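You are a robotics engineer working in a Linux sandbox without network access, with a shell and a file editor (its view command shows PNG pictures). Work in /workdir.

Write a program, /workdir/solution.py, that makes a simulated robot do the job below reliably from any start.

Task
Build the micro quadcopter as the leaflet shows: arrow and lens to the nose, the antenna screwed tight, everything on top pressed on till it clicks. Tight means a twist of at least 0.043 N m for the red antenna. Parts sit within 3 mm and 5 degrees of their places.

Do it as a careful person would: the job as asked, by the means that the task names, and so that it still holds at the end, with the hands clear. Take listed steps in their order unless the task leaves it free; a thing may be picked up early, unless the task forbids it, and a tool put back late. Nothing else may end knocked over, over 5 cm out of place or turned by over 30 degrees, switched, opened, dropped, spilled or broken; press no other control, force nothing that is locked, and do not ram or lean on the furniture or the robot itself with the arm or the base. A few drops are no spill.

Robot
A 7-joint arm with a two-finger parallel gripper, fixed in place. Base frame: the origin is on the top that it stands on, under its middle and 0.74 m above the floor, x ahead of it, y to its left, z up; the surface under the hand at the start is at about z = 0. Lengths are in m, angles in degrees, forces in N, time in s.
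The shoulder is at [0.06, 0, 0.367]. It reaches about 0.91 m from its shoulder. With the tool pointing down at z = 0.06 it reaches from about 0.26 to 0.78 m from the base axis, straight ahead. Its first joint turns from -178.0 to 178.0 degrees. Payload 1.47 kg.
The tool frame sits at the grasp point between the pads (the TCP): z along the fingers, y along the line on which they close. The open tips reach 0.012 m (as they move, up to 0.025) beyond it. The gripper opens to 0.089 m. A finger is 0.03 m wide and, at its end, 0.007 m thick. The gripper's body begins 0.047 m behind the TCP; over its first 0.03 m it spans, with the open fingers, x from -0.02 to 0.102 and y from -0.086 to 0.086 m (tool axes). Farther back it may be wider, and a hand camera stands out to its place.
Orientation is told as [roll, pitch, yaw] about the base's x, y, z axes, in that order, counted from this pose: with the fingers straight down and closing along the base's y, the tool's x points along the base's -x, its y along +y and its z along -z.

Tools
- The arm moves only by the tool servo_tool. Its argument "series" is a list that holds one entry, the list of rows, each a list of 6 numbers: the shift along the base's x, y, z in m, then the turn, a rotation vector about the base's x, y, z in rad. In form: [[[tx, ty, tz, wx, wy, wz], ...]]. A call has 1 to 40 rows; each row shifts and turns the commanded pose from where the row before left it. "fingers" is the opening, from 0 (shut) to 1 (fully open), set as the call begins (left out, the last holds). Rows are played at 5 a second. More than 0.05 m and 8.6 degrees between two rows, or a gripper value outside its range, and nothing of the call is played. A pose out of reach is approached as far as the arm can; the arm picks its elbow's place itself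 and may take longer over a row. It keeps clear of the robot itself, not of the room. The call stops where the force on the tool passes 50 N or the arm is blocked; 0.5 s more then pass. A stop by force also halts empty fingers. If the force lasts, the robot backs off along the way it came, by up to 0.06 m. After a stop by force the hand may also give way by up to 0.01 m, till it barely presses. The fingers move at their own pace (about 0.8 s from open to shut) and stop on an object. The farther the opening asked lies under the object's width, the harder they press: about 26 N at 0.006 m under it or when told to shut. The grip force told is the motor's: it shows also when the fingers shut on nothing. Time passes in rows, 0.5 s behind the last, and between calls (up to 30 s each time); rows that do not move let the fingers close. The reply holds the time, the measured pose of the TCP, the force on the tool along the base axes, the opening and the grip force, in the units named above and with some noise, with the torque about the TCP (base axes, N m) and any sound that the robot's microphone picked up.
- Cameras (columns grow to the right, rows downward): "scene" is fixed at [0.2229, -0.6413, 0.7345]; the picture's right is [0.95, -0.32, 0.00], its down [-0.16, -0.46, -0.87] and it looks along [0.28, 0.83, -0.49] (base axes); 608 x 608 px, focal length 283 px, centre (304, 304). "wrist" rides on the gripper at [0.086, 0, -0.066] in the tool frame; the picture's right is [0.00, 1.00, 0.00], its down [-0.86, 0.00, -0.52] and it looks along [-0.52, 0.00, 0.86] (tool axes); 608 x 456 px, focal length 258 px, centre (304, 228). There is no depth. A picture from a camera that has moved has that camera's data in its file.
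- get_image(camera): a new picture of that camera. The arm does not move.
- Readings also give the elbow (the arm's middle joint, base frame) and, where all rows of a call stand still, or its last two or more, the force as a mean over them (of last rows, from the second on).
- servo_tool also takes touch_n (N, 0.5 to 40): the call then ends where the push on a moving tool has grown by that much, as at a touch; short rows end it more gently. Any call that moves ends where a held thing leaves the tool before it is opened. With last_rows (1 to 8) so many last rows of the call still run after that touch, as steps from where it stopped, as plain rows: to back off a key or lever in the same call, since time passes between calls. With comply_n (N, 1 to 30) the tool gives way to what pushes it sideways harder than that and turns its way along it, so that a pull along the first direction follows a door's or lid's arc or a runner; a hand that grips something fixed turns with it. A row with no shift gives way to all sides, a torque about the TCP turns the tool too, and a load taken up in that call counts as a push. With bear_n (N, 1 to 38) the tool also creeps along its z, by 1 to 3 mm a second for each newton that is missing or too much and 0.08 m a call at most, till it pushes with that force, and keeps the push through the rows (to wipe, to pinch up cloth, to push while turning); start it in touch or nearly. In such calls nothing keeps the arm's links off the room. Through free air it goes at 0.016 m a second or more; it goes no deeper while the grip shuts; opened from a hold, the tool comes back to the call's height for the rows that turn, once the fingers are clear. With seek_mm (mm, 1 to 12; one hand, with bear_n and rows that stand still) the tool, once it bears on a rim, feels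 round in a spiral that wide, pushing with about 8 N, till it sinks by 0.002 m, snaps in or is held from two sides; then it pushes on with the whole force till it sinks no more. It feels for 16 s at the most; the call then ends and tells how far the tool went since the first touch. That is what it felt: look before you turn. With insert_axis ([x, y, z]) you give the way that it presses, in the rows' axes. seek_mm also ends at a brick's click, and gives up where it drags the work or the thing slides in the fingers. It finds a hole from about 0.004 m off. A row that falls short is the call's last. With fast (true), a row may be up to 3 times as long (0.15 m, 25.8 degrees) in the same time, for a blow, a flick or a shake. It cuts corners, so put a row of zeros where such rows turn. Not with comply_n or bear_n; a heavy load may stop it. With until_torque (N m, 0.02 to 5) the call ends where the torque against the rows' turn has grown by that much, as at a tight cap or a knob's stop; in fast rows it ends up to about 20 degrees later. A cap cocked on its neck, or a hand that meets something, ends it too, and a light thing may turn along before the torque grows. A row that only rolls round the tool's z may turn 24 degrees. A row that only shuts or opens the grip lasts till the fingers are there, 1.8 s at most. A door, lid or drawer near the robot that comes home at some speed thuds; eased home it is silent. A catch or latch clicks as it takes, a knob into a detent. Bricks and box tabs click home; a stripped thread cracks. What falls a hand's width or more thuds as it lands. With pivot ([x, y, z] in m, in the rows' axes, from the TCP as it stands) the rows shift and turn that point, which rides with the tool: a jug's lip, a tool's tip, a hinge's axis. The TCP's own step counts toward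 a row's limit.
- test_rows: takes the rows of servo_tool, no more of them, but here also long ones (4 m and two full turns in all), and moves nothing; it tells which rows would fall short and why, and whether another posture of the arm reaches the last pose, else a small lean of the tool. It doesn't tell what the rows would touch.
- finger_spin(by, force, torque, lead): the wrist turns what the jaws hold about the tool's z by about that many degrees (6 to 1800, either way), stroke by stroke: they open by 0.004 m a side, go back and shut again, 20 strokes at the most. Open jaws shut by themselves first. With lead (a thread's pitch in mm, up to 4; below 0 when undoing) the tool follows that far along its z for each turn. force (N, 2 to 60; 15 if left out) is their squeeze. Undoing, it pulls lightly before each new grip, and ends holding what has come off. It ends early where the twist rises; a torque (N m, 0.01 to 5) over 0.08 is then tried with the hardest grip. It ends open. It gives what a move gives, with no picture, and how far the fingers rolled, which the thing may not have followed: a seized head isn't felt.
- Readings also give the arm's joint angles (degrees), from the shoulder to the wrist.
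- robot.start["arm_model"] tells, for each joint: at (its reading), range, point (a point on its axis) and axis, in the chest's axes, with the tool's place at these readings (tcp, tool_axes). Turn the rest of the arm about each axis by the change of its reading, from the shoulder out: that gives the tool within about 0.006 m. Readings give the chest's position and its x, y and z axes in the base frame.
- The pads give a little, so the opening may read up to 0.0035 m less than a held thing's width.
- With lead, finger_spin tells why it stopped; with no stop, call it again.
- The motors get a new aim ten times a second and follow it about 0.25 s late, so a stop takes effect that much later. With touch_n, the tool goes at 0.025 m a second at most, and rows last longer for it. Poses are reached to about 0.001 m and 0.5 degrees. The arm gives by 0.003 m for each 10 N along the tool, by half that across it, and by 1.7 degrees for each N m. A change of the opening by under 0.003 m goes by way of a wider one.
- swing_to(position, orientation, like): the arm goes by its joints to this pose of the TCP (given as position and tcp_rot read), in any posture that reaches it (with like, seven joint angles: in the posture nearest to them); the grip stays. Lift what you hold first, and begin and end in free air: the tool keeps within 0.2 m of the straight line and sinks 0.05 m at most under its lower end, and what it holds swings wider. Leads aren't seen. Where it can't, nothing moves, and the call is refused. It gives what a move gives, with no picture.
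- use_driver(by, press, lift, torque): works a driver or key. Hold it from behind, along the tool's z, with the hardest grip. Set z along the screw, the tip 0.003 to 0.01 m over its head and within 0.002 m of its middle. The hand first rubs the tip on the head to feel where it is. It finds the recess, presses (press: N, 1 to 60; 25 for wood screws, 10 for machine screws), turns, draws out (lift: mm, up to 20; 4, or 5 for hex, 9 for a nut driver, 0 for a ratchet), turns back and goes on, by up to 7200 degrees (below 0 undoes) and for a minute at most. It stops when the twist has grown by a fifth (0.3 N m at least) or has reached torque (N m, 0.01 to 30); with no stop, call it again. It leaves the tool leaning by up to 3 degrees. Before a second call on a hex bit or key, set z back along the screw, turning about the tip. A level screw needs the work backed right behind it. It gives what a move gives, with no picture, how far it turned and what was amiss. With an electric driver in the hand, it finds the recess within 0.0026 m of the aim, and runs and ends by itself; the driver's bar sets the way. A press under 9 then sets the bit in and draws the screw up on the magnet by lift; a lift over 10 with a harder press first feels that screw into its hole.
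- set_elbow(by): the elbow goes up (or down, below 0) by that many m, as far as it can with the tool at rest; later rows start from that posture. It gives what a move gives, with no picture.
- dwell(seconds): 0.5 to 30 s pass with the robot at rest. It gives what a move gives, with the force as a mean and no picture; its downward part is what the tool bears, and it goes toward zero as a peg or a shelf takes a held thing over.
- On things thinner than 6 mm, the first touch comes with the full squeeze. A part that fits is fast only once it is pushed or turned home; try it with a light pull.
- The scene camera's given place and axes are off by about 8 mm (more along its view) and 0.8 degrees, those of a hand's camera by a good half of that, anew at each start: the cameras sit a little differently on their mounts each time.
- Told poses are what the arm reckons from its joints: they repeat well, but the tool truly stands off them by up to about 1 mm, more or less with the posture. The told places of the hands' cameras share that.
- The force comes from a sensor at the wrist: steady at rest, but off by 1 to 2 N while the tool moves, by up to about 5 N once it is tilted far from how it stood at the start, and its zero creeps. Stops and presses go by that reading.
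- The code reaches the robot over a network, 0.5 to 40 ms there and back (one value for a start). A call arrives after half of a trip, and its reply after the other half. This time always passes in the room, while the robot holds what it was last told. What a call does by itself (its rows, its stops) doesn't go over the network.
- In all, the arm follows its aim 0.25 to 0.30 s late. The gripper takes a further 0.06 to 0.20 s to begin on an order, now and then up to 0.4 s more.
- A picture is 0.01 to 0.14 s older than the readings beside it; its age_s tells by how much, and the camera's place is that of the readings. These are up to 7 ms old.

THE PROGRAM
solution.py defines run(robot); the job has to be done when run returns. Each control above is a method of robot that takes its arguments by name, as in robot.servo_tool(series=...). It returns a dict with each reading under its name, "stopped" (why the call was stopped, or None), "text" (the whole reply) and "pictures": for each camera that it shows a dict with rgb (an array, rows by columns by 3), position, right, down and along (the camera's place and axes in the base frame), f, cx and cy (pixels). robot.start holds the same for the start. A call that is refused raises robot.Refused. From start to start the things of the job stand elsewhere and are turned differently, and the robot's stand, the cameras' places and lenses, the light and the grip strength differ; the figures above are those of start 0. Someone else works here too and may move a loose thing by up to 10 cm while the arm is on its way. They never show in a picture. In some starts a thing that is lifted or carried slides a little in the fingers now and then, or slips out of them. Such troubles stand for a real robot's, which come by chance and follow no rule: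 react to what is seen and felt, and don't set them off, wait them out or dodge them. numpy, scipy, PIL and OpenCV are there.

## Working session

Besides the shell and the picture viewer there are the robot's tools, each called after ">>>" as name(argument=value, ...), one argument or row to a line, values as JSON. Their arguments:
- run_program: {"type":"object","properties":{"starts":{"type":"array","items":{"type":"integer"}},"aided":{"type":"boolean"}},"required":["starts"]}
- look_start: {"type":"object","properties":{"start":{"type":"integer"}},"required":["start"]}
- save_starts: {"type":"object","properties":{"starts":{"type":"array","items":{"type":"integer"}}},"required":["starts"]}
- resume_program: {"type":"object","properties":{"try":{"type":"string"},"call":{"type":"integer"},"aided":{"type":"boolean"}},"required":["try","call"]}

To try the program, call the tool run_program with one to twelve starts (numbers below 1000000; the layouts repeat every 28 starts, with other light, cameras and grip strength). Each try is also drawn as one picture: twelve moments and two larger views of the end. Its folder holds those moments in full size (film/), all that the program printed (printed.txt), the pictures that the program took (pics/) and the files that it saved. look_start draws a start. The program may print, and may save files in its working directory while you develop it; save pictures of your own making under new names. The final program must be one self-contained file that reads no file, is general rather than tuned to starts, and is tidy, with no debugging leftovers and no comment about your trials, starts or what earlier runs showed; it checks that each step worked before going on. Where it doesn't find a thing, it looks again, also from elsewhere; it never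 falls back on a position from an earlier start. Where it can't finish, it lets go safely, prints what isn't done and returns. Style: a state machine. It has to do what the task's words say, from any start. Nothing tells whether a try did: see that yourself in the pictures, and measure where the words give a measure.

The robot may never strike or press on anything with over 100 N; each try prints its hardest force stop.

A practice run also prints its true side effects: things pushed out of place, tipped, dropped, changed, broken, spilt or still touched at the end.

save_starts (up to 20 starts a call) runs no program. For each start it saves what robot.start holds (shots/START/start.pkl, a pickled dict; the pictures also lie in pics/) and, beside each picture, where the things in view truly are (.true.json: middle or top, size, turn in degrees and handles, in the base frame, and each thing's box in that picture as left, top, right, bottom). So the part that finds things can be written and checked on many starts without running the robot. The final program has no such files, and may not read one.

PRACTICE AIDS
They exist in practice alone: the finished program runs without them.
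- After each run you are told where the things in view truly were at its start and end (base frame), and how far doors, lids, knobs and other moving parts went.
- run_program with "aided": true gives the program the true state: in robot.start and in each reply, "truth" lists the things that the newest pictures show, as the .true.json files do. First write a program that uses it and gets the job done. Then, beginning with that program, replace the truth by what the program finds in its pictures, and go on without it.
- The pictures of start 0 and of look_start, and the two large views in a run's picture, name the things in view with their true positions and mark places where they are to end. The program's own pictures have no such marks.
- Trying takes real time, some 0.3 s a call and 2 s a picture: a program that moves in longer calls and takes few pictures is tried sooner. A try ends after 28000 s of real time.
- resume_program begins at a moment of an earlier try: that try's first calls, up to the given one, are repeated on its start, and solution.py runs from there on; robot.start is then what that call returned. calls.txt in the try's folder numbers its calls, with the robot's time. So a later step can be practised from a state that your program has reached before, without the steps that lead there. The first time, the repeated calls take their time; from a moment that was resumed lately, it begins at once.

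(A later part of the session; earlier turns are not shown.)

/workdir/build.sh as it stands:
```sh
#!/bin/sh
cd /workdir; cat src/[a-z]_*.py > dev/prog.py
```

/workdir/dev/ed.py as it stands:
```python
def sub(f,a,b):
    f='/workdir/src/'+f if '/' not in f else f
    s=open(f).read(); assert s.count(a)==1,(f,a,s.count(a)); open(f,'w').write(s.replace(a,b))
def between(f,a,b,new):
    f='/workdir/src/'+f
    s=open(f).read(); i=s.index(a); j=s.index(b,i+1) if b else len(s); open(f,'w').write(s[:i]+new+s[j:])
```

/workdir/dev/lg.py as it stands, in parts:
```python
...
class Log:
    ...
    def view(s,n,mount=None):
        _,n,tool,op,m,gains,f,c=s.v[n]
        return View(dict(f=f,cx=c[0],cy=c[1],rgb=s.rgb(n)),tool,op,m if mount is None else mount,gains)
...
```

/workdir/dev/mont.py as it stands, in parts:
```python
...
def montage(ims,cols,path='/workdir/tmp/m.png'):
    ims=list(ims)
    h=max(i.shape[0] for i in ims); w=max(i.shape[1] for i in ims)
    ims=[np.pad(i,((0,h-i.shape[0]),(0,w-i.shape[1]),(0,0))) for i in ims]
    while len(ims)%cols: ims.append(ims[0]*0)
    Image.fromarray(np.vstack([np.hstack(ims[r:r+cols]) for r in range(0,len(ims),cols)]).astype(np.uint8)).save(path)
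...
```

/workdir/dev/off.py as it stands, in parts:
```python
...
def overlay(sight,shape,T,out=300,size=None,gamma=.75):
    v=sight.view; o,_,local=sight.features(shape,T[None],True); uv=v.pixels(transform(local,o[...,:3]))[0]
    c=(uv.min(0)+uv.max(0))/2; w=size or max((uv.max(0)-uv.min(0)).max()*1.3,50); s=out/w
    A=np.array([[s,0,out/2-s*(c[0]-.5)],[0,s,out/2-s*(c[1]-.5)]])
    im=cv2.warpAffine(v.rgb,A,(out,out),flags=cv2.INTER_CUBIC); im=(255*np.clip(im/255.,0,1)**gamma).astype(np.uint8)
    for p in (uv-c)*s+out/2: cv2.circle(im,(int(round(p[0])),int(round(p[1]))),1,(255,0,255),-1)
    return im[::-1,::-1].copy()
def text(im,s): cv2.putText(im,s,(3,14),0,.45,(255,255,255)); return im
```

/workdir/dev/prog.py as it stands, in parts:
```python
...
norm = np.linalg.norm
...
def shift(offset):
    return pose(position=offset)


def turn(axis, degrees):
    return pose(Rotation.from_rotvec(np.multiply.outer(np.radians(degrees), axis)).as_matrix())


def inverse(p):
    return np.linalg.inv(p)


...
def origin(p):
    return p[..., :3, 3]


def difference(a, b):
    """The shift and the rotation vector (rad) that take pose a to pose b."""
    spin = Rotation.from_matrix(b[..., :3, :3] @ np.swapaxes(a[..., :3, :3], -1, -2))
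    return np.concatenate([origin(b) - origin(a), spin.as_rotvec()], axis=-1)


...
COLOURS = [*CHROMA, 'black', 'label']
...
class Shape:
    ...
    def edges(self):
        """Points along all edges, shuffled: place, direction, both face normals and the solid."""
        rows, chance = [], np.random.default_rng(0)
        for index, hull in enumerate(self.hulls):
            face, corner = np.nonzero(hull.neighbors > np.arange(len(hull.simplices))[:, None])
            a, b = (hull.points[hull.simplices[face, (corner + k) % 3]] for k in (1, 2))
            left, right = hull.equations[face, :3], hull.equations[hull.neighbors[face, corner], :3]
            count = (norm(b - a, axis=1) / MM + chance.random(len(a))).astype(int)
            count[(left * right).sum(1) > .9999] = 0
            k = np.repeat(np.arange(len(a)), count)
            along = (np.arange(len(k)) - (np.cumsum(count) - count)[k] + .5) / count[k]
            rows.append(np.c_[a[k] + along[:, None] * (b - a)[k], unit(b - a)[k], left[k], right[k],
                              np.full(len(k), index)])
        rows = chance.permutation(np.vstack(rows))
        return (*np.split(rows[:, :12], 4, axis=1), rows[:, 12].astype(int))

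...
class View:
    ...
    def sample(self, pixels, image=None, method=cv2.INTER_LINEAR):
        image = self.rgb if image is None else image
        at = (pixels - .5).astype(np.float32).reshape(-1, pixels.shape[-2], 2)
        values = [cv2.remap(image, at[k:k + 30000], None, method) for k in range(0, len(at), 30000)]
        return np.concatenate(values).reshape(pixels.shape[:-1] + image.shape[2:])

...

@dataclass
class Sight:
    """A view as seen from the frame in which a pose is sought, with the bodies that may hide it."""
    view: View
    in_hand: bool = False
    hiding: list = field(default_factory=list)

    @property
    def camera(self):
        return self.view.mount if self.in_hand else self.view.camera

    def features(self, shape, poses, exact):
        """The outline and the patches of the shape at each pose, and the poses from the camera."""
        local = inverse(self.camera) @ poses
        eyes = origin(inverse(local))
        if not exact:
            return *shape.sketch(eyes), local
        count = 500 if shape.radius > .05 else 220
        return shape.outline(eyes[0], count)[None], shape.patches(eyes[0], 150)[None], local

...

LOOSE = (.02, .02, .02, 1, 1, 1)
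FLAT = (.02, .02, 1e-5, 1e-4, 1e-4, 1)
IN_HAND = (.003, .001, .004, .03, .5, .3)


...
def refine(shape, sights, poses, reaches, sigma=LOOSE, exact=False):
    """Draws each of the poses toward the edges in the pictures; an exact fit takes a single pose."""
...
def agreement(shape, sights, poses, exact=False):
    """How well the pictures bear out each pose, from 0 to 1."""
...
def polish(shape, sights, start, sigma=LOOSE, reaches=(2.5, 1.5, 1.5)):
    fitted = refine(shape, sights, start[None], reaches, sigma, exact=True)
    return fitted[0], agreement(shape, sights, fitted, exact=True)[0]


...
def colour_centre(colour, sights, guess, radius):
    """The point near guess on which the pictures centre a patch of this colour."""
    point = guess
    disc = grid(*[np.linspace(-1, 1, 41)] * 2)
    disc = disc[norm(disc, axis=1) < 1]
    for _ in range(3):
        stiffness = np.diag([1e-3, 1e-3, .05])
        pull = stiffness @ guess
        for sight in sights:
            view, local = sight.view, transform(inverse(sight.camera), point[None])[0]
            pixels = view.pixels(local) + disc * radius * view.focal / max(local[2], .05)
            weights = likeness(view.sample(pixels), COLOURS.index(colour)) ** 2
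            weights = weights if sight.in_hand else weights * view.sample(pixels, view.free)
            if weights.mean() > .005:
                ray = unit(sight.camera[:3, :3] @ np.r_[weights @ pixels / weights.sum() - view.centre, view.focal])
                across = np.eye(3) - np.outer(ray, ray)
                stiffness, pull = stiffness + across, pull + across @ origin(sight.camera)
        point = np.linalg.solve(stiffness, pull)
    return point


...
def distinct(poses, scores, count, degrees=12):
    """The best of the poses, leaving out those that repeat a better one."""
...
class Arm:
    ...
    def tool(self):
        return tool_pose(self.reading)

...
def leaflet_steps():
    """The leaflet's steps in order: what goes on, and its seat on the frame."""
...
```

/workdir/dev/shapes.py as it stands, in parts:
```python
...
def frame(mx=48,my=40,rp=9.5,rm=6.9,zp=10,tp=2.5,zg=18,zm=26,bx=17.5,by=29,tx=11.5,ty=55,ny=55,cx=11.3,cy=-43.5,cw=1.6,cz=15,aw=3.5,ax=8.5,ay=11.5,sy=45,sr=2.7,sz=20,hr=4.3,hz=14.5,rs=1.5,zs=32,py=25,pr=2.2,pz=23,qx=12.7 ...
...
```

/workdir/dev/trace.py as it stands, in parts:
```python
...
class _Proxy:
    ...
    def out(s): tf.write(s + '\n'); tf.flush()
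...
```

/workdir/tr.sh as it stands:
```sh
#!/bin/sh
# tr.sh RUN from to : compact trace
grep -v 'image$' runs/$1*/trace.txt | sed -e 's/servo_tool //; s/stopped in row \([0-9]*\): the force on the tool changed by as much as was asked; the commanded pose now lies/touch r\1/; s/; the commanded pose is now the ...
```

```bash
cd /workdir && cat > tmp/a2.py <<'EOF'
import sys; sys.path.insert(0,'/workdir/dev')
from lg import *
import glob
kinds={s.kind.name:s.kind for s in leaflet_steps()}
for s in (1,6,8,10,13,16,21,27):
    L=Log(f'015_start{s}'); out=[]
    prior=None
    for i,e in enumerate(L.e):
        if e[0]=='state':
            st=e
            if e[1]=='grip': prior=None; snap=e[3]
        if e[0]=='hold':
            if prior is None:
                # planned hold from the next state's snapshot
                nxt=[x for x in L.e[i:] if x[0]=='state'][0][3]
                prior=inverse(nxt['plan']['tool']); out.append('\n'+e[2][:8].ljust(8))
            k=kinds[e[2]]; m=shift(k.shape.middle)
            d=difference(prior@m,e[3]@m)
            if k.name=='antenna' or k.name=='duct': pass
            out.append(f' #{e[1]} [{d[0]*1e3:.1f} {d[1]*1e3:.1f} {d[2]*1e3:.1f}|{np.degrees(d[3]):.1f} {np.degrees(d[4]):.1f} {np.degrees(d[5]):.1f}]')
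    print('---',s,''.join(out))
EOF
./build.sh; python tmp/a2.py
```

```text
--- 1 
flight c #43 [-0.2 -0.1 -0.5|-0.2 -0.7 0.3] #46 [-0.1 0.1 -0.5|-0.2 -0.9 0.1]
camera   #67 [0.3 0.1 0.9|-0.2 -0.4 -0.2] #70 [0.4 0.2 0.7|-0.2 -1.9 -0.9]
cover    #92 [0.6 0.1 -0.5|-0.7 0.4 0.0] #95 [0.7 0.1 -0.6|-0.8 0.5 0.1]
battery  #119 [-0.5 0.1 0.4|0.3 -0.2 -0.2] #122 [-0.4 -0.1 0.3|0.4 -0.0 0.3]
antenna  #142 [-0.4 0.2 -0.7|-0.4 0.2 0.8] #145 [-0.4 0.1 -0.6|-0.4 0.7 1.2]
duct     #174 [-0.2 0.1 -0.8|0.1 0.1 1.0] #177 [-0.1 0.0 -0.9|-0.0 0.1 1.0]
duct     #198 [-0.7 0.0 -0.4|-0.2 -0.2 0.3] #201 [-0.5 -0.1 -0.6|-0.3 -0.1 -0.3]
duct     #225 [-0.3 0.2 -1.0|0.6 -0.2 0.5] #228 [-0.1 -0.0 -1.1|0.1 -0.4 0.2]
duct     #275 [-1.0 -0.0 0.1|0.1 -0.0 -1.3] #278 [-1.0 -0.0 -0.0|0.4 0.2 -0.7]
orange p #299 [-1.5 -0.1 -0.1|0.2 -0.1 0.6] #302 [-1.5 -0.1 -0.2|0.3 -0.2 0.6]
green pr #322 [-0.5 0.0 0.0|-0.1 -0.1 -0.4] #325 [-0.6 0.0 -0.0|-0.1 0.2 -0.3]
green pr #345 [0.0 -0.0 0.3|0.0 1.8 -1.0] #348 [0.1 0.1 0.3|0.0 -0.2 0.2]
orange p #368 [-0.2 -0.0 -0.1|-0.1 -0.6 -0.0] #371 [-0.0 0.0 -0.1|-0.1 -0.6 -0.3]
--- 6 
flight c #43 [-0.3 -0.0 -0.4|0.3 -0.2 0.4] #46 [-0.2 0.0 -0.5|0.3 -0.4 0.2]
camera   #67 [-3.3 0.1 2.6|-1.3 -2.8 -0.4] #70 [-3.2 -0.0 2.4|-1.2 -3.6 -1.1]
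cover    #91 [-0.5 -0.0 -1.0|0.0 0.1 -0.2] #94 [-0.2 0.0 -1.1|0.1 0.2 -0.1]
battery  #117 [-0.5 0.2 -0.9|-0.2 0.3 -0.4] #120 [-0.3 0.0 -0.8|-0.1 -0.0 0.3]
antenna  #143 [-0.1 0.2 -0.3|-0.6 0.0 0.5] #146 [-0.1 0.3 -0.2|-0.7 0.5 0.7]
duct     #189 [1.0 0.0 0.1|-0.2 0.1 -0.1] #192 [1.1 0.0 -0.0|-0.0 0.1 -0.5]
duct     #216 [-0.4 -0.0 -1.1|-0.4 0.1 -1.5] #219 [-0.2 0.0 -1.3|-0.1 0.4 -0.6]
duct     #251 [-0.9 0.1 -0.5|0.3 0.1 0.4] #254 [-0.8 0.0 -0.6|0.1 0.1 -0.1]
duct     #277 [0.4 -0.1 -0.4|-0.2 -0.3 0.6] #280 [0.7 -0.1 -0.6|-0.3 -0.2 0.5]
orange p #322 [-0.9 0.0 -0.5|-0.0 0.3 0.3] #325 [-0.8 0.0 -0.4|-0.1 -0.1 0.2]
green pr #345 [-0.3 0.0 -1.2|-0.2 -0.2 0.2] #348 [-0.3 0.0 -1.3|-0.3 0.0 0.3]
green pr #383 [-0.3 0.1 -0.4|-0.0 -0.5 -0.3] #386 [-0.3 0.1 -0.3|0.1 -0.5 -0.4]
orange p #406 [0.3 0.0 -0.1|0.1 -0.1 0.1] #409 [0.3 -0.0 -0.1|0.2 -0.6 0.1]
--- 8 
flight c #102 [0.2 0.3 -1.5|0.5 -0.2 -0.5] #105 [0.3 0.3 -1.5|1.1 0.7 -0.2]
camera   #129 [-0.7 -0.0 -0.2|0.1 -4.8 0.1] #132 [-0.6 0.0 -0.1|-0.1 -4.6 0.0]
cover    #152 [-0.1 0.1 -1.0|-0.1 0.3 -0.0] #155 [0.2 0.1 -1.2|0.1 0.3 0.1]
battery  #178 [-0.4 -0.1 0.7|-0.1 4.5 -0.5] #181 [-0.5 0.1 -0.1|0.3 0.2 -0.1] #184 [-0.4 0.1 -0.2|0.6 0.2 0.2]
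battery  #205 [-0.5 0.0 -0.3|0.7 0.2 -0.1] #208 [-0.5 0.1 -0.0|0.6 -0.1 0.3]
battery  #277 [-0.4 -0.1 0.2|0.1 6.7 -0.1] #280 [-0.5 0.1 0.4|0.0 7.0 -0.1]
battery  #302 [0.3 0.1 -0.4|0.5 14.4 0.3] #305 [0.3 0.2 -0.4|0.8 15.5 0.2]
battery  #328 [-1.1 -0.2 -0.4|0.6 6.8 0.1] #331 [-1.0 0.0 -0.1|0.4 8.1 0.4]
battery  #353 [-1.0 0.1 -0.2|0.6 0.5 0.0] #356 [-1.1 0.1 0.0|0.5 0.0 0.2]
battery  #379 [-0.7 0.2 -0.5|0.1 0.1 -0.3] #382 [-0.6 0.1 -0.6|0.2 0.1 0.1]
antenna  #405 [-0.1 -0.2 -0.5|0.8 0.7 -0.5] #408 [-0.3 -0.2 -0.3|1.0 0.8 -1.2]
duct     #437 [0.4 0.0 -0.8|0.3 0.0 -0.1] #440 [0.3 0.1 -0.7|0.5 0.1 1.3]
duct     #463 [-0.2 -0.0 -0.2|-0.3 -0.1 -0.7] #466 [0.1 -0.0 -0.5|-1.0 -0.0 -3.8]
duct     #489 [-0.6 0.1 -0.7|0.2 0.6 -0.5] #492 [-0.5 0.1 -0.9|0.2 0.8 -1.0]
duct     #513 [-0.5 0.2 0.1|0.4 -0.6 1.5] #516 [-0.3 0.0 -0.0|0.2 -0.6 0.9]
orange p #552 [-0.2 0.1 0.1|0.2 0.3 0.4] #555 [-0.1 0.1 0.1|0.1 -0.3 0.4]
green pr #575 [-0.9 0.2 -0.7|-0.4 0.0 -0.4] #578 [-1.1 0.2 -0.7|-0.8 0.0 -0.2]
green pr #598 [-0.7 0.0 -0.4|-0.1 0.4 -0.6] #601 [-0.7 0.0 -0.4|-0.1 -1.0 -0.5]
orange p #621 [-0.9 0.0 -0.3|0.1 0.5 0.2] #624 [-0.9 0.1 -0.3|0.2 -1.2 -0.0]
--- 10 
flight c #43 [-0.2 -0.0 0.3|0.5 0.1 -1.0] #46 [-0.2 -0.0 0.2|0.9 0.2 -0.6]
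camera   #67 [0.0 -0.2 0.8|-0.1 1.6 0.7] #70 [0.1 -0.2 0.8|-0.0 -0.6 -0.4]
cover    #91 [-0.6 -0.3 0.2|-0.4 0.0 -0.1] #94 [-0.4 -0.2 -0.0|-0.4 0.1 0.2]
battery  #117 [0.9 -0.2 -0.3|-0.0 -0.3 -0.3] #120 [0.8 -0.2 -0.2|0.0 -3.0 -0.0] #123 [0.8 -0.2 -0.2|0.0 -3.1 -0.1]
battery  #145 [-0.5 -0.3 -0.0|0.5 0.2 0.8] #148 [-0.7 -0.2 0.2|0.5 -0.0 0.7]
battery  #170 [-0.4 -0.1 -0.4|-0.5 0.1 -0.1] #173 [-0.2 -0.3 -0.5|-0.3 -0.1 0.3]
antenna  #197 [-0.2 -0.4 0.3|0.5 -0.4 -0.3] #200 [-0.3 -0.5 0.5|0.8 0.1 0.1] #204 [-0.3 -0.4 0.6|0.7 0.4 1.2]
duct     #234 [1.6 -0.3 -0.8|-0.1 -0.2 1.5] #237 [1.8 -0.3 -0.9|-0.1 -0.0 0.6]
duct     #257 [-0.2 -0.3 -0.8|-0.1 -0.1 -0.0] #260 [-0.0 -0.3 -1.1|-0.1 0.1 0.3]
duct     #296 [-0.3 -0.3 -0.4|0.8 -1.1 0.7] #299 [-0.3 -0.2 -0.5|1.2 -0.7 0.8]
duct     #322 [0.7 -0.2 -0.4|-0.1 0.1 0.3] #325 [0.8 -0.3 -0.5|-0.3 0.1 -0.1]
orange p #346 [0.8 -0.4 -0.3|0.0 -1.3 -0.6] #349 [0.8 -0.4 -0.2|0.2 -0.8 -0.2]
green pr #369 [0.9 -0.3 -0.3|-0.3 0.0 0.1] #372 [1.0 -0.2 -0.3|-0.4 -0.2 0.2]
green pr #392 [1.0 -0.2 -0.1|-0.1 -0.6 -0.1] #395 [1.2 -0.3 -0.1|-0.2 -1.7 -0.2]
orange p #415 [0.2 -0.4 0.1|-0.2 -2.1 0.9] #418 [0.2 -0.5 0.2|-0.4 0.2 0.1] #421 [0.1 -0.4 0.2|-0.5 0.4 -0.3]
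orange p #440 [0.4 -0.3 0.2|0.1 0.3 0.3] #443 [0.5 -0.3 0.2|0.1 -0.6 -0.2]
--- 13 
flight c #43 [0.0 -0.0 0.0|0.0 0.4 1.0] #46 [-0.1 0.1 -0.2|-0.0 -1.2 0.5]
camera   #71 [-1.3 0.0 -0.3|0.6 -1.8 0.3] #74 [-1.2 -0.1 -0.2|0.2 -4.0 -0.3]
cover    #94 [-0.9 0.1 -0.7|0.9 -0.3 0.2] #97 [-0.7 0.2 -1.0|1.3 -1.1 0.3]
battery  #120 [0.1 0.1 0.4|-0.6 0.4 -0.1] #123 [0.1 -0.0 0.4|-1.4 -0.7 0.6]
antenna  #146 [-0.6 -0.2 -0.8|0.3 0.1 -2.7] #149 [-0.9 -0.2 -0.6|0.2 -0.3 -2.9]
antenna  #169 [-0.0 0.4 -0.4|-1.0 0.4 1.2] #172 [-0.1 0.4 -0.1|-1.0 0.5 0.6]
duct     #201 [0.3 0.1 -0.7|0.3 -0.3 0.5] #204 [-0.1 -0.0 -0.3|0.2 -0.5 0.5]
duct     #227 [0.4 0.1 0.1|-0.2 0.2 0.4] #230 [0.4 -0.0 0.1|-0.3 -0.1 0.8]
duct     #253 [0.8 0.0 -0.3|-0.2 -0.2 0.8] #256 [0.9 0.0 -0.4|-0.2 0.1 1.0]
duct     #298 [0.2 0.0 0.2|-0.1 0.5 -0.2] #301 [0.2 -0.0 0.2|-0.1 0.7 0.5]
orange p #321 [-0.2 0.0 -0.4|0.2 0.7 0.3] #324 [0.1 -0.1 -0.2|0.3 0.4 0.1]
green pr #344 [-1.1 0.0 0.4|-0.2 0.1 -0.2] #347 [-1.3 0.1 0.5|-0.2 0.4 -0.2]
green pr #367 [-0.2 0.0 0.1|-0.4 0.6 0.1] #370 [-0.3 0.0 0.1|-0.5 0.3 -0.0]
orange p #390 [-3.1 -0.2 3.0|0.8 -4.0 1.0] #393 [-2.8 -0.3 3.1|0.7 -5.8 0.4]
--- 16 
flight c #71 [-0.6 -0.0 -0.7|-0.1 0.6 -0.1] #74 [-0.6 -0.0 -0.8|0.0 0.2 0.1]
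camera   #98 [-0.3 -0.0 -0.2|0.1 0.5 0.1] #101 [-0.4 0.1 -0.2|-0.3 -1.3 -0.9]
cover    #121 [-0.1 -0.1 -1.0|-1.2 -0.3 0.2] #124 [0.1 -0.2 -1.1|-1.4 -0.6 0.2]
battery  #148 [-0.5 0.1 -0.9|-0.0 0.2 -0.4] #151 [-0.4 -0.2 -0.9|-0.1 0.5 0.3]
antenna  #175 [-1.1 -0.2 -0.7|0.4 -0.0 1.9] #178 [-1.2 -0.2 -0.5|0.2 0.2 1.7]
duct     #208 [0.3 -0.1 -0.8|-0.0 -0.6 0.2] #211 [0.5 -0.1 -1.1|-0.1 -0.0 -0.4]
duct     #231 [0.0 -0.1 -0.3|-0.6 0.1 1.4] #234 [0.1 -0.0 -0.3|-0.5 -0.2 1.3]
duct     #257 [0.3 -0.1 -0.2|-0.8 -0.2 -0.1] #260 [0.3 -0.0 -0.2|-1.2 -0.2 -3.6]
duct     #283 [-0.1 -0.1 -1.5|1.4 1.0 -0.9] #286 [0.1 -0.0 -1.8|1.8 1.0 0.8]
orange p #307 [-0.2 -0.2 0.3|0.2 -0.4 0.4] #310 [-0.2 -0.1 0.3|0.1 -0.1 0.3]
green pr #330 [-0.6 -0.2 -0.2|0.1 -1.2 -0.4] #333 [-0.4 -0.2 -0.2|-0.1 -1.0 -0.7]
green pr #353 [-1.1 -0.3 -0.7|0.3 -0.5 0.2] #356 [-1.2 -0.3 -0.8|0.4 -0.8 0.2]
orange p #376 [-0.9 -0.1 -0.5|0.0 0.1 0.5] #379 [-0.9 -0.1 -0.5|0.0 -1.5 0.3]
--- 21 
flight c #43 [-0.9 0.3 -1.0|-0.2 0.4 -0.1] #46 [-0.9 0.4 -1.0|-0.0 -0.1 0.4]
camera   #70 [-1.1 0.5 -0.9|0.3 -2.6 0.7] #73 [-1.0 0.5 -0.8|0.4 -0.2 0.8] #76 [-1.0 0.6 -1.0|0.4 -2.6 0.9] #79 [-0.9 0.5 -0.9|0.6 -0.0 1.1]
camera   #99 [0.1 0.3 1.2|-0.2 6.8 -1.3] #102 [-0.2 0.2 1.5|-0.3 6.9 -0.9]
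camera   #121 [-1.1 0.0 0.3|0.2 0.1 -0.1] #124 [-1.0 0.3 0.2|0.3 -0.8 -0.9]
cover    #145 [1.0 0.2 -0.4|0.7 -0.5 -0.3] #148 [1.1 0.2 -0.4|0.8 -0.6 -0.3]
battery  #168 [-0.7 0.4 -0.6|0.4 0.3 0.2] #171 [-0.9 0.2 -0.4|0.3 -0.0 0.2]
antenna  #191 [-1.1 -0.0 0.1|0.8 0.0 1.1] #194 [-1.1 -0.0 0.2|1.0 0.2 1.9]
duct     #223 [-0.3 0.3 -0.1|-0.3 -0.2 -0.3] #226 [-0.4 0.4 0.0|-0.1 -0.2 -0.6]
duct     #249 [0.8 0.3 0.5|-0.1 -0.0 -0.8] #252 [0.8 0.3 0.5|-0.3 -0.1 0.2]
duct     #276 [-1.0 0.3 -0.3|0.3 -0.6 0.3] #279 [-1.0 0.3 -0.3|0.3 -0.5 0.5]
duct     #377 [0.7 0.3 1.6|0.1 -0.2 0.8] #380 [0.6 0.2 1.7|0.1 -0.3 0.8]
--- 27 
flight c #52 [-0.3 -0.2 -1.1|-0.2 0.1 -0.3] #55 [-0.2 -0.1 -1.2|-0.2 -0.5 0.6]
camera   #79 [-0.4 -0.2 0.6|-0.4 1.5 -0.1] #82 [-0.2 0.0 1.0|-0.1 5.4 -0.1]
cover    #109 [-0.2 -0.1 -0.4|-0.2 0.4 -0.1] #112 [0.0 -0.1 -0.6|-0.1 0.6 0.0]
battery  #132 [-0.2 -0.2 0.3|0.0 -0.2 0.6] #135 [-0.1 -0.3 0.3|-0.1 -0.0 0.7]
antenna  #155 [0.0 0.1 -0.2|-0.7 -0.0 1.6]
antenna  #179 [0.1 0.2 -0.3|-0.6 0.4 3.8] #182 [-0.0 0.2 -0.1|-0.6 0.5 4.2]
antenna  #201 [-0.5 -0.3 -0.2|0.2 0.2 -1.3] #204 [-0.5 -0.3 -0.1|0.2 1.0 -2.8]
duct     #243 [-0.1 -0.2 -0.5|-1.1 -0.2 0.0] #246 [-0.1 -0.1 -0.5|-1.1 -0.1 -0.2]
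duct     #269 [0.2 -0.1 -0.5|-0.3 0.4 1.4] #272 [0.4 -0.1 -0.7|-0.3 0.5 0.9]
duct     #302 [0.4 -0.1 -0.7|0.6 0.3 0.9] #305 [0.5 -0.2 -0.7|0.8 0.0 0.4]
duct     #358 [0.2 -0.2 -0.3|-0.9 0.1 -1.9] #361 [0.3 -0.1 -0.3|-1.5 0.1 -3.7]
orange p #381 [-0.0 -0.2 0.3|0.4 -0.3 0.8] #384 [-0.0 -0.2 0.2|0.4 -0.1 0.7]
green pr #404 [-0.2 -0.2 0.4|-0.1 -0.4 -0.0] #407 [-0.3 -0.1 0.5|-0.1 -1.1 -0.5]
green pr #443 [-0.3 -0.1 -0.0|0.1 0.2 0.1] #446 [-0.3 -0.2 -0.1|0.3 0.0 0.9]
orange p #466 [0.2 -0.2 0.1|-0.3 -1.6 0.8] #469 [0.0 -0.3 0.1|-0.2 1.5 -0.2] #472 [0.1 -0.2 0.3|-0.3 1.4 -0.2]
orange p #491 [0.4 -0.2 -0.8|-0.0 -0.3 0.4] #494 [0.5 -0.1 -0.9|-0.1 -1.2 0.3]
```

```bash
cd /workdir && ./tr.sh 015_start6 58 76 200 | grep -v '^     '; ./tr.sh 015_start13 381 400 200 | grep -v '^     '; cat > tmp/a1.py <<'EOF'
import sys; sys.path.insert(0,'/workdir/dev')
from lg import *
kinds={s.kind.name:s.kind for s in leaflet_steps()}
ims=[]
for s,ns in ((6,(67,70)),(13,(390,393,71,74)),(27,(79,82)),(8,(129,132))):
    L=Log(f'015_start{s}')
    for e in L.e:
        if e[0]=='hold' and e[1] in ns:
            v=L.view(e[1]); ims.append(text(overlay(Sight(v,in_hand=True),kinds[e[2]].shape,e[3],out=300),f'{s} #{e[1]}'))
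montage(ims,5)
EOF
python tmp/a1.py
```

```text
== grip #58 t=93.7 tries=0 built=1 camera (604.1,180.0,18.7) tilt 2.5 yaw 46.5 score 0.78
  grip_for 0.1s direct=True w=18.6 open=34.6 lean=2 slant=0 heading=-62 at=[-0. -0. 32.]
  #59 t=95.5 1 {fingers: 0.389} p=[0.5838,0.1676,0.1032] rot=[-19.5,4.0,119.4] F=[-0.4,0.2,0.1] w=0.0345 g=0.1
  #61 t=97.9 9 p=[0.6015,0.1782,0.0903] rot=[-2.0,1.5,136.3] F=[-0.9,0.2,0.1] w=0.0345 g=0.1
  confirm True (603.9,180.0,18.7) tilt 2.2 yaw 46.3
  #64 t=100.2 8 {touch_n: 4} p=[0.6027,0.18,0.0504] rot=[-1.6,1.1,136.3] F=[-0.6,0.0,0.0] w=0.0345 g=0.0
  #65 t=101.4 1 {fingers: 0.0} p=[0.6028,0.1792,0.0501] rot=[-1.6,1.1,136.3] F=[-0.3,0.2,0.0] w=0.0192 g=24.3
  #66 t=103.0 5 p=[0.6011,0.1791,0.0904] rot=[-1.8,1.2,136.3] F=[-0.3,0.2,-0.1] w=0.0192 g=23.7
  hold moved 4.48 turned 3.3 score 0.52 part (599.4,181.7,56.0) tilt 1.7 yaw 46.8
== seat #67 t=103.0 tries=0 built=1 camera (603.9,180.0,18.7) tilt 2.2 yaw 46.3 score 0.78
  #69 t=106.5 14 p=[0.4746,0.2309,0.0886] rot=[-1.2,2.8,89.5] F=[-0.3,0.2,-0.2] w=0.0192 g=23.9
  hold moved 0.32 turned 1.0 score 0.55 part (475.1,233.1,54.4) tilt 0.8 yaw 0.6
  frame (475.8,279.6,26.0) tilt 0.0 yaw -0.1
  #71 t=107.8 3 {touch_n: 3} p=[0.4752,0.2316,0.0783] rot=[-1.3,3.3,89.0] F=[-0.1,-0.3,-0.1] w=0.0192 g=23.9
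  #72 t=110.1 11 {touch_n: 10} p=[0.4757,0.2311,0.073] rot=[-1.3,3.7,88.5] F=[-1.2,0.3,2.1] w=0.0192 g=24.6 STOP touch r9 on the rows line,as far along as the tool got
  #73 t=113.1 12 {touch_n: 22} p=[0.4756,0.2347,0.069] rot=[-1.2,3.4,88.6] F=[-7.7,-0.6,19.9] w=0.0192 g=23.8 HEARD snap
  #74 t=114.9 1 {fingers: 0.288} p=[0.4753,0.2342,0.0692] rot=[-1.1,3.0,88.7] F=[-0.2,-0.3,-0.2] w=0.026 g=0.1
  #75 t=116.5 5 p=[0.4734,0.2309,0.0997] rot=[-1.1,3.5,88.7] F=[-0.3,-0.1,-0.6] w=0.026 g=0.0
== check #75 t=116.5 tries=0 built=1 camera (476.1,236.5,34.8) tilt 0.2 yaw -0.3 score 0.78
  on_seat True clicked=True score 0.67 off (0.0,-0.0,1.6) tilt 0.1 yaw -1.4
== choose #76 t=116.5 tries=0 built=2 
== inspect #76 t=116.5 tries=0 built=2 cover (756.5,106.9,0.0) tilt 0.0 yaw 39.3 score 0.64
== grip #381 t=686.3 tries=0 built=12 orange propeller (724.5,355.9,19.9) tilt 2.3 yaw 83.8 score 0.73
  grip_for 0.3s direct=True w=11.4 open=27.4 lean=21 slant=20 heading=56 at=[-1.5  0.  29.2]
  #382 t=688.3 1 {fingers: 0.308} p=[0.6942,0.3424,0.1012] rot=[19.4,4.8,-74.0] F=[-0.3,-0.4,0.6] w=0.0275 g=0.0
  #384 t=691.4 12 p=[0.7214,0.3549,0.0889] rot=[2.1,21.2,-95.4] F=[-0.5,-0.1,0.0] w=0.0275 g=0.0
  confirm True (724.2,355.9,20.1) tilt 2.2 yaw 84.0
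  #387 t=693.7 8 {touch_n: 4} p=[0.724,0.3532,0.0492] rot=[1.7,21.5,-95.5] F=[-0.1,-0.5,0.3] w=0.0275 g=0.1
  #388 t=694.9 1 {fingers: 0.0} p=[0.724,0.3531,0.049] rot=[1.7,21.5,-95.5] F=[0.0,-0.4,0.5] w=0.0121 g=28.1
  #389 t=696.2 4 p=[0.722,0.3534,0.0886] rot=[1.6,21.4,-95.5] F=[-0.1,-0.5,0.1] w=0.0121 g=27.7
  hold moved 4.96 turned 4.1 score 0.39 part (722.6,353.4,55.6) tilt 2.6 yaw 83.2
== seat #390 t=696.2 tries=0 built=12 orange propeller (724.2,355.9,20.1) tilt 2.2 yaw 84.0 score 0.73
  #392 t=701.2 21 p=[0.5238,0.2735,0.1034] rot=[1.1,24.2,-178.4] F=[0.0,-0.5,0.5] w=0.0121 g=27.3
  hold moved 0.15 turned 2.0 score 0.54 part (525.5,273.3,70.5) tilt 1.6 yaw 1.0
  frame (474.4,230.2,26.0) tilt 0.0 yaw 0.5
  #394 t=702.5 3 {touch_n: 3} p=[0.522,0.2733,0.0935] rot=[0.8,25.8,-178.9] F=[-0.2,-0.2,0.4] w=0.0121 g=27.5
  #395 t=705.4 12 {touch_n: 10} p=[0.5214,0.2725,0.0813] rot=[0.9,25.7,-178.9] F=[-0.1,-0.8,0.8] w=0.0121 g=28.4 STOP touch r12 on the rows line,as far along as the tool got HEARD snap
  #396 t=706.6 1 {fingers: 0.207} p=[0.5223,0.2732,0.0812] rot=[0.9,25.7,-178.9] F=[0.0,-0.3,0.4] w=0.018 g=0.1
  #397 t=708.0 4 p=[0.5228,0.2746,0.1208] rot=[0.9,25.7,-178.9] F=[-0.1,-0.6,0.3] w=0.018 g=0.1
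== check #397 t=708.0 tries=0 built=12 orange propeller (524.0,272.4,48.4) tilt 0.1 yaw 0.6 score 0.73
  on_seat True clicked=True score 0.73 off (0.3,-0.2,-0.7) tilt 0.1 yaw 0.6
== choose #398 t=708.0 tries=0 built=13 
== finish #398 t=708.0 tries=0 built=13 
  #400 t=711.1 12 p=[0.5587,0.2363,0.242] rot=[0.1,0.2,-179.8] F=[-0.1,-0.4,0.3] w=0.018 g=0.1
```

View /workdir/tmp/m.png

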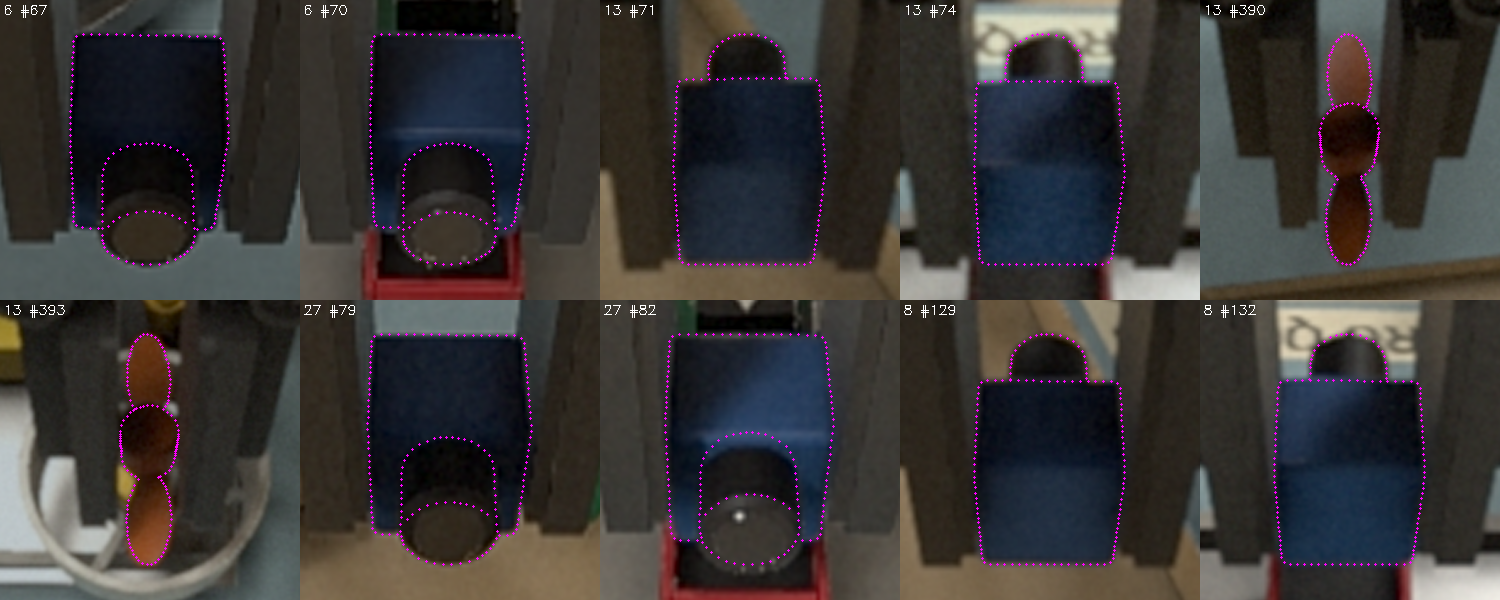

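```bash
cd /workdir && python - <<'EOF'
import sys; sys.path.insert(0,'dev')
from ed import *
# label has no edges
sub('a_geometry.py',"""            count[(left * right).sum(1) > .9999] = 0
""","""            count[((left * right).sum(1) > .9999) | (self.colours[index] == COLOURS.index('label'))] = 0
""")
between('c_vision.py','@dataclass\nclass Sight','    def features','''@dataclass
class Sight:
    """A view of a body, with the bodies that may hide it. The body's pose is sought in the given frame."""
    view: View
    hiding: list = field(default_factory=list)
    in_hand: bool = False
    frame: np.ndarray = field(default_factory=pose)

    @property
    def camera(self):
        return inverse(self.frame) @ self.view.camera

''')
sub('c_vision.py',"IN_HAND = (.003, .001, .004, .03, .5, .3)\n","STILL = (.0006, .0006, .0006, .02, .012, .1)\nSLIDING = (.0006, .0006, .005, .02, .5, .3)\n")
sub('c_vision.py',"LOOSE = (","# How far a fit may stray from its guess: along x, y, z (m) and about them (rad).\nLOOSE = (")
sub('d_search.py',"""            weights = weights if sight.in_hand else weights * view.sample(pixels, view.free)
""","""            weights *= view.sample(pixels, view.free)
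""")
open('src/d_search.py','a').write('''

def fit_in_hand(shape, view, hold):
    """Fits a body near its pose in the tool's frame, from which it may have slid down and swung about the pads."""
    closing = view.tool[:3, 1]
    level = shift(origin(view.tool)) @ turn(Z, np.degrees(np.arctan2(-closing[0], closing[1])))
    sights, guess = [Sight(view, in_hand=True, frame=level)], inverse(level) @ view.tool @ hold
    still, score = polish(shape, sights, guess, STILL, (4, 3, 2, 1.5))
    middle = origin(guess @ shift(shape.middle))
    slides = shift(middle - np.outer([0, .003, .007, .012], Z))[:, None] @ turn(Y, [-25, 0, 25]) @ shift(-middle)
    poses = refine(shape, sights, slides.reshape(-1, 4, 4) @ guess, (10, 7, 5, 3), SLIDING)
    poses = distinct(poses, agreement(shape, sights, poses), 3, 5)
    slid, better = max((polish(shape, sights, p, SLIDING) for p in poses), key=lambda fit: fit[1])
    fitted, score = (slid, better) if better > score + .04 else (still, score)
    return inverse(view.tool) @ level @ fitted, score
''')
EOF
sed -i 's/Sight(v,in_hand=True)/Sight(v,in_hand=True,frame=v.tool)/' dev/trace.py
cat > tmp/a2.py <<'EOF'
import sys; sys.path.insert(0,'/workdir/dev')
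from lg import *
import prog, collections
kinds={s.kind.name:s.kind for s in leaflet_steps()}
res=collections.defaultdict(list); rng=np.random.default_rng(0)
for s in (1,6,8,10,13,16,21,27):
    L=Log(f'015_start{s}'); prior=None
    for i,e in enumerate(L.e):
        if e[0]=='state' and e[1]=='grip': prior=None
        if e[0]=='hold':
            if prior is None:
                nxt=[x for x in L.e[i:] if x[0]=='state'][0][3]
                prior=cur=inverse(nxt['plan']['tool'])
            k=kinds[e[2]]; m=shift(k.shape.middle); v=L.view(e[1])
            t=time.time(); new,sc=fit_in_hand(k.shape,v,cur); t=time.time()-t
            d=difference(prior@m,new@m)*[1e3,1e3,1e3,57,57,57]
            if norm(d[:3])>1.8 or abs(d[4])>2.5 or sc<.42: print(s,e[1],e[2],d,round(sc,2),round(t,2))
            cur=new
            # simulated slide
            dz=rng.choice([.002,.004,.008]); a=rng.choice([0,0,8,-8,15])
            c=origin(new@m); g=inverse(v.tool)[:3,:3]@Z
            wrong=shift(c+dz*g)@turn(Y,a)@shift(-c)@new
            rec,sc2=fit_in_hand(k.shape,v,wrong); r=difference(v.tool@new@m,v.tool@rec@m)*[1e3,1e3,1e3,57,57,57]
            res[e[2]].append((dz*1e3,a,norm(r[:2]),r[2],norm(r[3:5]),d[4]))
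for k,r in res.items():
    r=np.array(r); print(k,len(r),'pitch sd',r[:,5].std().round(2),'lateral p50/p90/max',np.percentile(r[:,2],[50,90,100]),'z',np.percentile(abs(r[:,3]),[50,90,100]),'tilt',np.percentile(r[:,4],[50,90,100]))
EOF
./build.sh; python tmp/a2.py
```

```text
1 225 duct [-0.28  0.19 -1.06  0.51 -0.14  0.54] 0.4 0.19
1 325 green propeller [-0.48  0.01 -0.13  0.19  0.09 -0.41] 0.4 0.04
6 277 duct [ 0.39 -0.07 -0.32 -0.17 -0.24  0.55] 0.39 0.17
6 325 orange propeller [-0.69  0.01 -0.57  0.02  0.12  0.18] 0.39 0.04
6 386 green propeller [-0.36  0.09 -0.29  0.19 -0.07 -0.29] 0.41 0.05
8 129 camera [-1.16 -0.03  0.25  0.18 -5.99  0.08] 0.67 0.05
8 132 camera [-1.08  0.05  0.25  0.12 -5.87 -0.02] 0.71 0.05
8 178 battery [-1.39 -0.19  1.53  0.08  4.1  -0.26] 0.72 0.04
8 277 battery [  0.4   -0.09   2.12   0.45 -65.41  -0.03] 0.65 0.05
8 280 battery [ -1.93  -0.1    4.64   0.47 -65.6   -0.  ] 0.71 0.04
8 302 battery [ 0.13 -0.17 -0.24  0.35 14.49  0.13] 0.78 0.05
8 305 battery [ 0.04 -0.04 -0.11  0.76 14.57 -0.05] 0.61 0.05
8 328 battery [-0.78 -0.06 -0.67  1.11  7.94  0.87] 0.76 0.05
8 331 battery [-0.77 -0.   -0.28  0.81  8.06  0.93] 0.68 0.05
8 624 orange propeller [-0.69  0.1  -0.57  0.12 -0.17 -0.07] 0.38 0.04
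10 117 battery [  0.63  -0.39   0.01   0.2  -12.03   0.12] 0.71 0.05
10 120 battery [  0.87  -0.35  -0.19   0.05 -12.     0.  ] 0.74 0.05
10 123 battery [  1.04  -0.42  -0.34  -0.06 -11.98  -0.12] 0.74 0.04
10 346 orange propeller [ 0.39 -0.42  0.16 -0.07 -0.1  -0.27] 0.41 0.06
10 443 orange propeller [ 0.37 -0.27  0.27  0.01 -0.15 -0.33] 0.41 0.05
13 298 duct [ 0.12  0.02  0.31 -0.12  0.26 -0.2 ] 0.37 0.18
13 390 orange propeller [-0.35 -0.06 -0.11 -0.17 -0.02  0.69] 0.36 0.04
21 99 camera [-0.83  0.24  2.05 -0.63  7.14 -0.51] 0.64 0.02
21 102 camera [-1.01  0.22  2.24 -0.67  7.2  -0.99] 0.73 0.04
27 269 duct [-0.02 -0.1  -0.32 -0.26  0.25  1.38] 0.37 0.17
27 404 green propeller [-0.04 -0.13  0.16 -0.13 -0.    0.17] 0.37 0.05
27 407 green propeller [-0.13 -0.05  0.2  -0.11 -0.02 -0.08] 0.4 0.04
flight controller 16 pitch sd 0.13 lateral p50/p90/max [0.15 0.58 0.93] z [0.21 0.71 1.09] tilt [0.35 0.88 0.96]
camera 22 pitch sd 2.81 lateral p50/p90/max [0.31 0.79 0.89] z [0.33 0.88 3.2 ] tilt [0.63 1.55 3.9 ]
cover 16 pitch sd 0.26 lateral p50/p90/max [0.29 0.48 0.5 ] z [0.33 0.62 0.73] tilt [0.39 0.86 1.12]
battery 34 pitch sd 16.45 lateral p50/p90/max [0.22 0.34 0.47] z [0.23 0.72 1.4 ] tilt [0.57 1.67 2.68]
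antenna 22 pitch sd 0.21 lateral p50/p90/max [0.17 0.44 0.64] z [0.22 0.56 0.84] tilt [0.35 0.56 1.15]
duct 64 pitch sd 0.31 lateral p50/p90/max [0.17 0.43 0.61] z [0.14 0.54 1.11] tilt [0.16 0.5  3.44]
orange propeller 34 pitch sd 0.2 lateral p50/p90/max [0.13 0.83 1.01] z [0.16 1.07 2.15] tilt [0.46 2.96 7.84]
green propeller 28 pitch sd 0.24 lateral p50/p90/max [0.24 0.78 1.2 ] z [0.37 1.3  3.15] tilt [0.35 1.38 2.9 ]
```

```bash
cd /workdir && ls && wc -l src/* dev/*.py && cat build.sh mk.sh tr.sh
```

```text
build.sh
dev
mk.sh
pics
runs
shots
solution.py
src
start0
tmp
tr.sh
   311 src/a_geometry.py
    69 src/b_models.py
   237 src/c_vision.py
    87 src/d_search.py
   129 src/e_arm.py
   105 src/f_parts.py
   259 src/g_room.py
   240 src/h_planner.py
   388 src/i_builder.py
    99 dev/base.py
    10 dev/data.py
    17 dev/e.py
     6 dev/ed.py
   154 dev/exp007.py
    34 dev/exp010.py
    22 dev/exp012.py
    31 dev/exp013.py
     8 dev/exphead.py
    43 dev/fitmodel.py
   103 dev/geo.py
    60 dev/lg.py
    27 dev/mont.py
    16 dev/off.py
    32 dev/parfit.py
  1825 dev/prog.py
    20 dev/resume.py
    31 dev/shapes.py
   108 dev/trace.py
  1800 dev/v015.py
  6271 total
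#!/bin/sh
cd /workdir; cat src/[a-z]_*.py > dev/prog.py
#!/bin/sh
# traced development build
cd /workdir; ./build.sh; cat dev/prog.py dev/trace.py > solution.py; python -c "import solution"
#!/bin/sh
# tr.sh RUN from to : compact trace
grep -v 'image$' runs/$1*/trace.txt | sed -e 's/servo_tool //; s/stopped in row \([0-9]*\): the force on the tool changed by as much as was asked; the commanded pose now lies/touch r\1/; s/; the commanded pose is now the measured one//; s/ *{} */ /; s/, /,/g' -e "s/'//g" | awk -v a=$2 -v b=$3 '{ if (match($0,/#[0-9]+/)) n=substr($0,RSTART+1,RLENGTH-1)+0; if (n>=a && n<=b) print }' | cut -c1-${4:-200}
```

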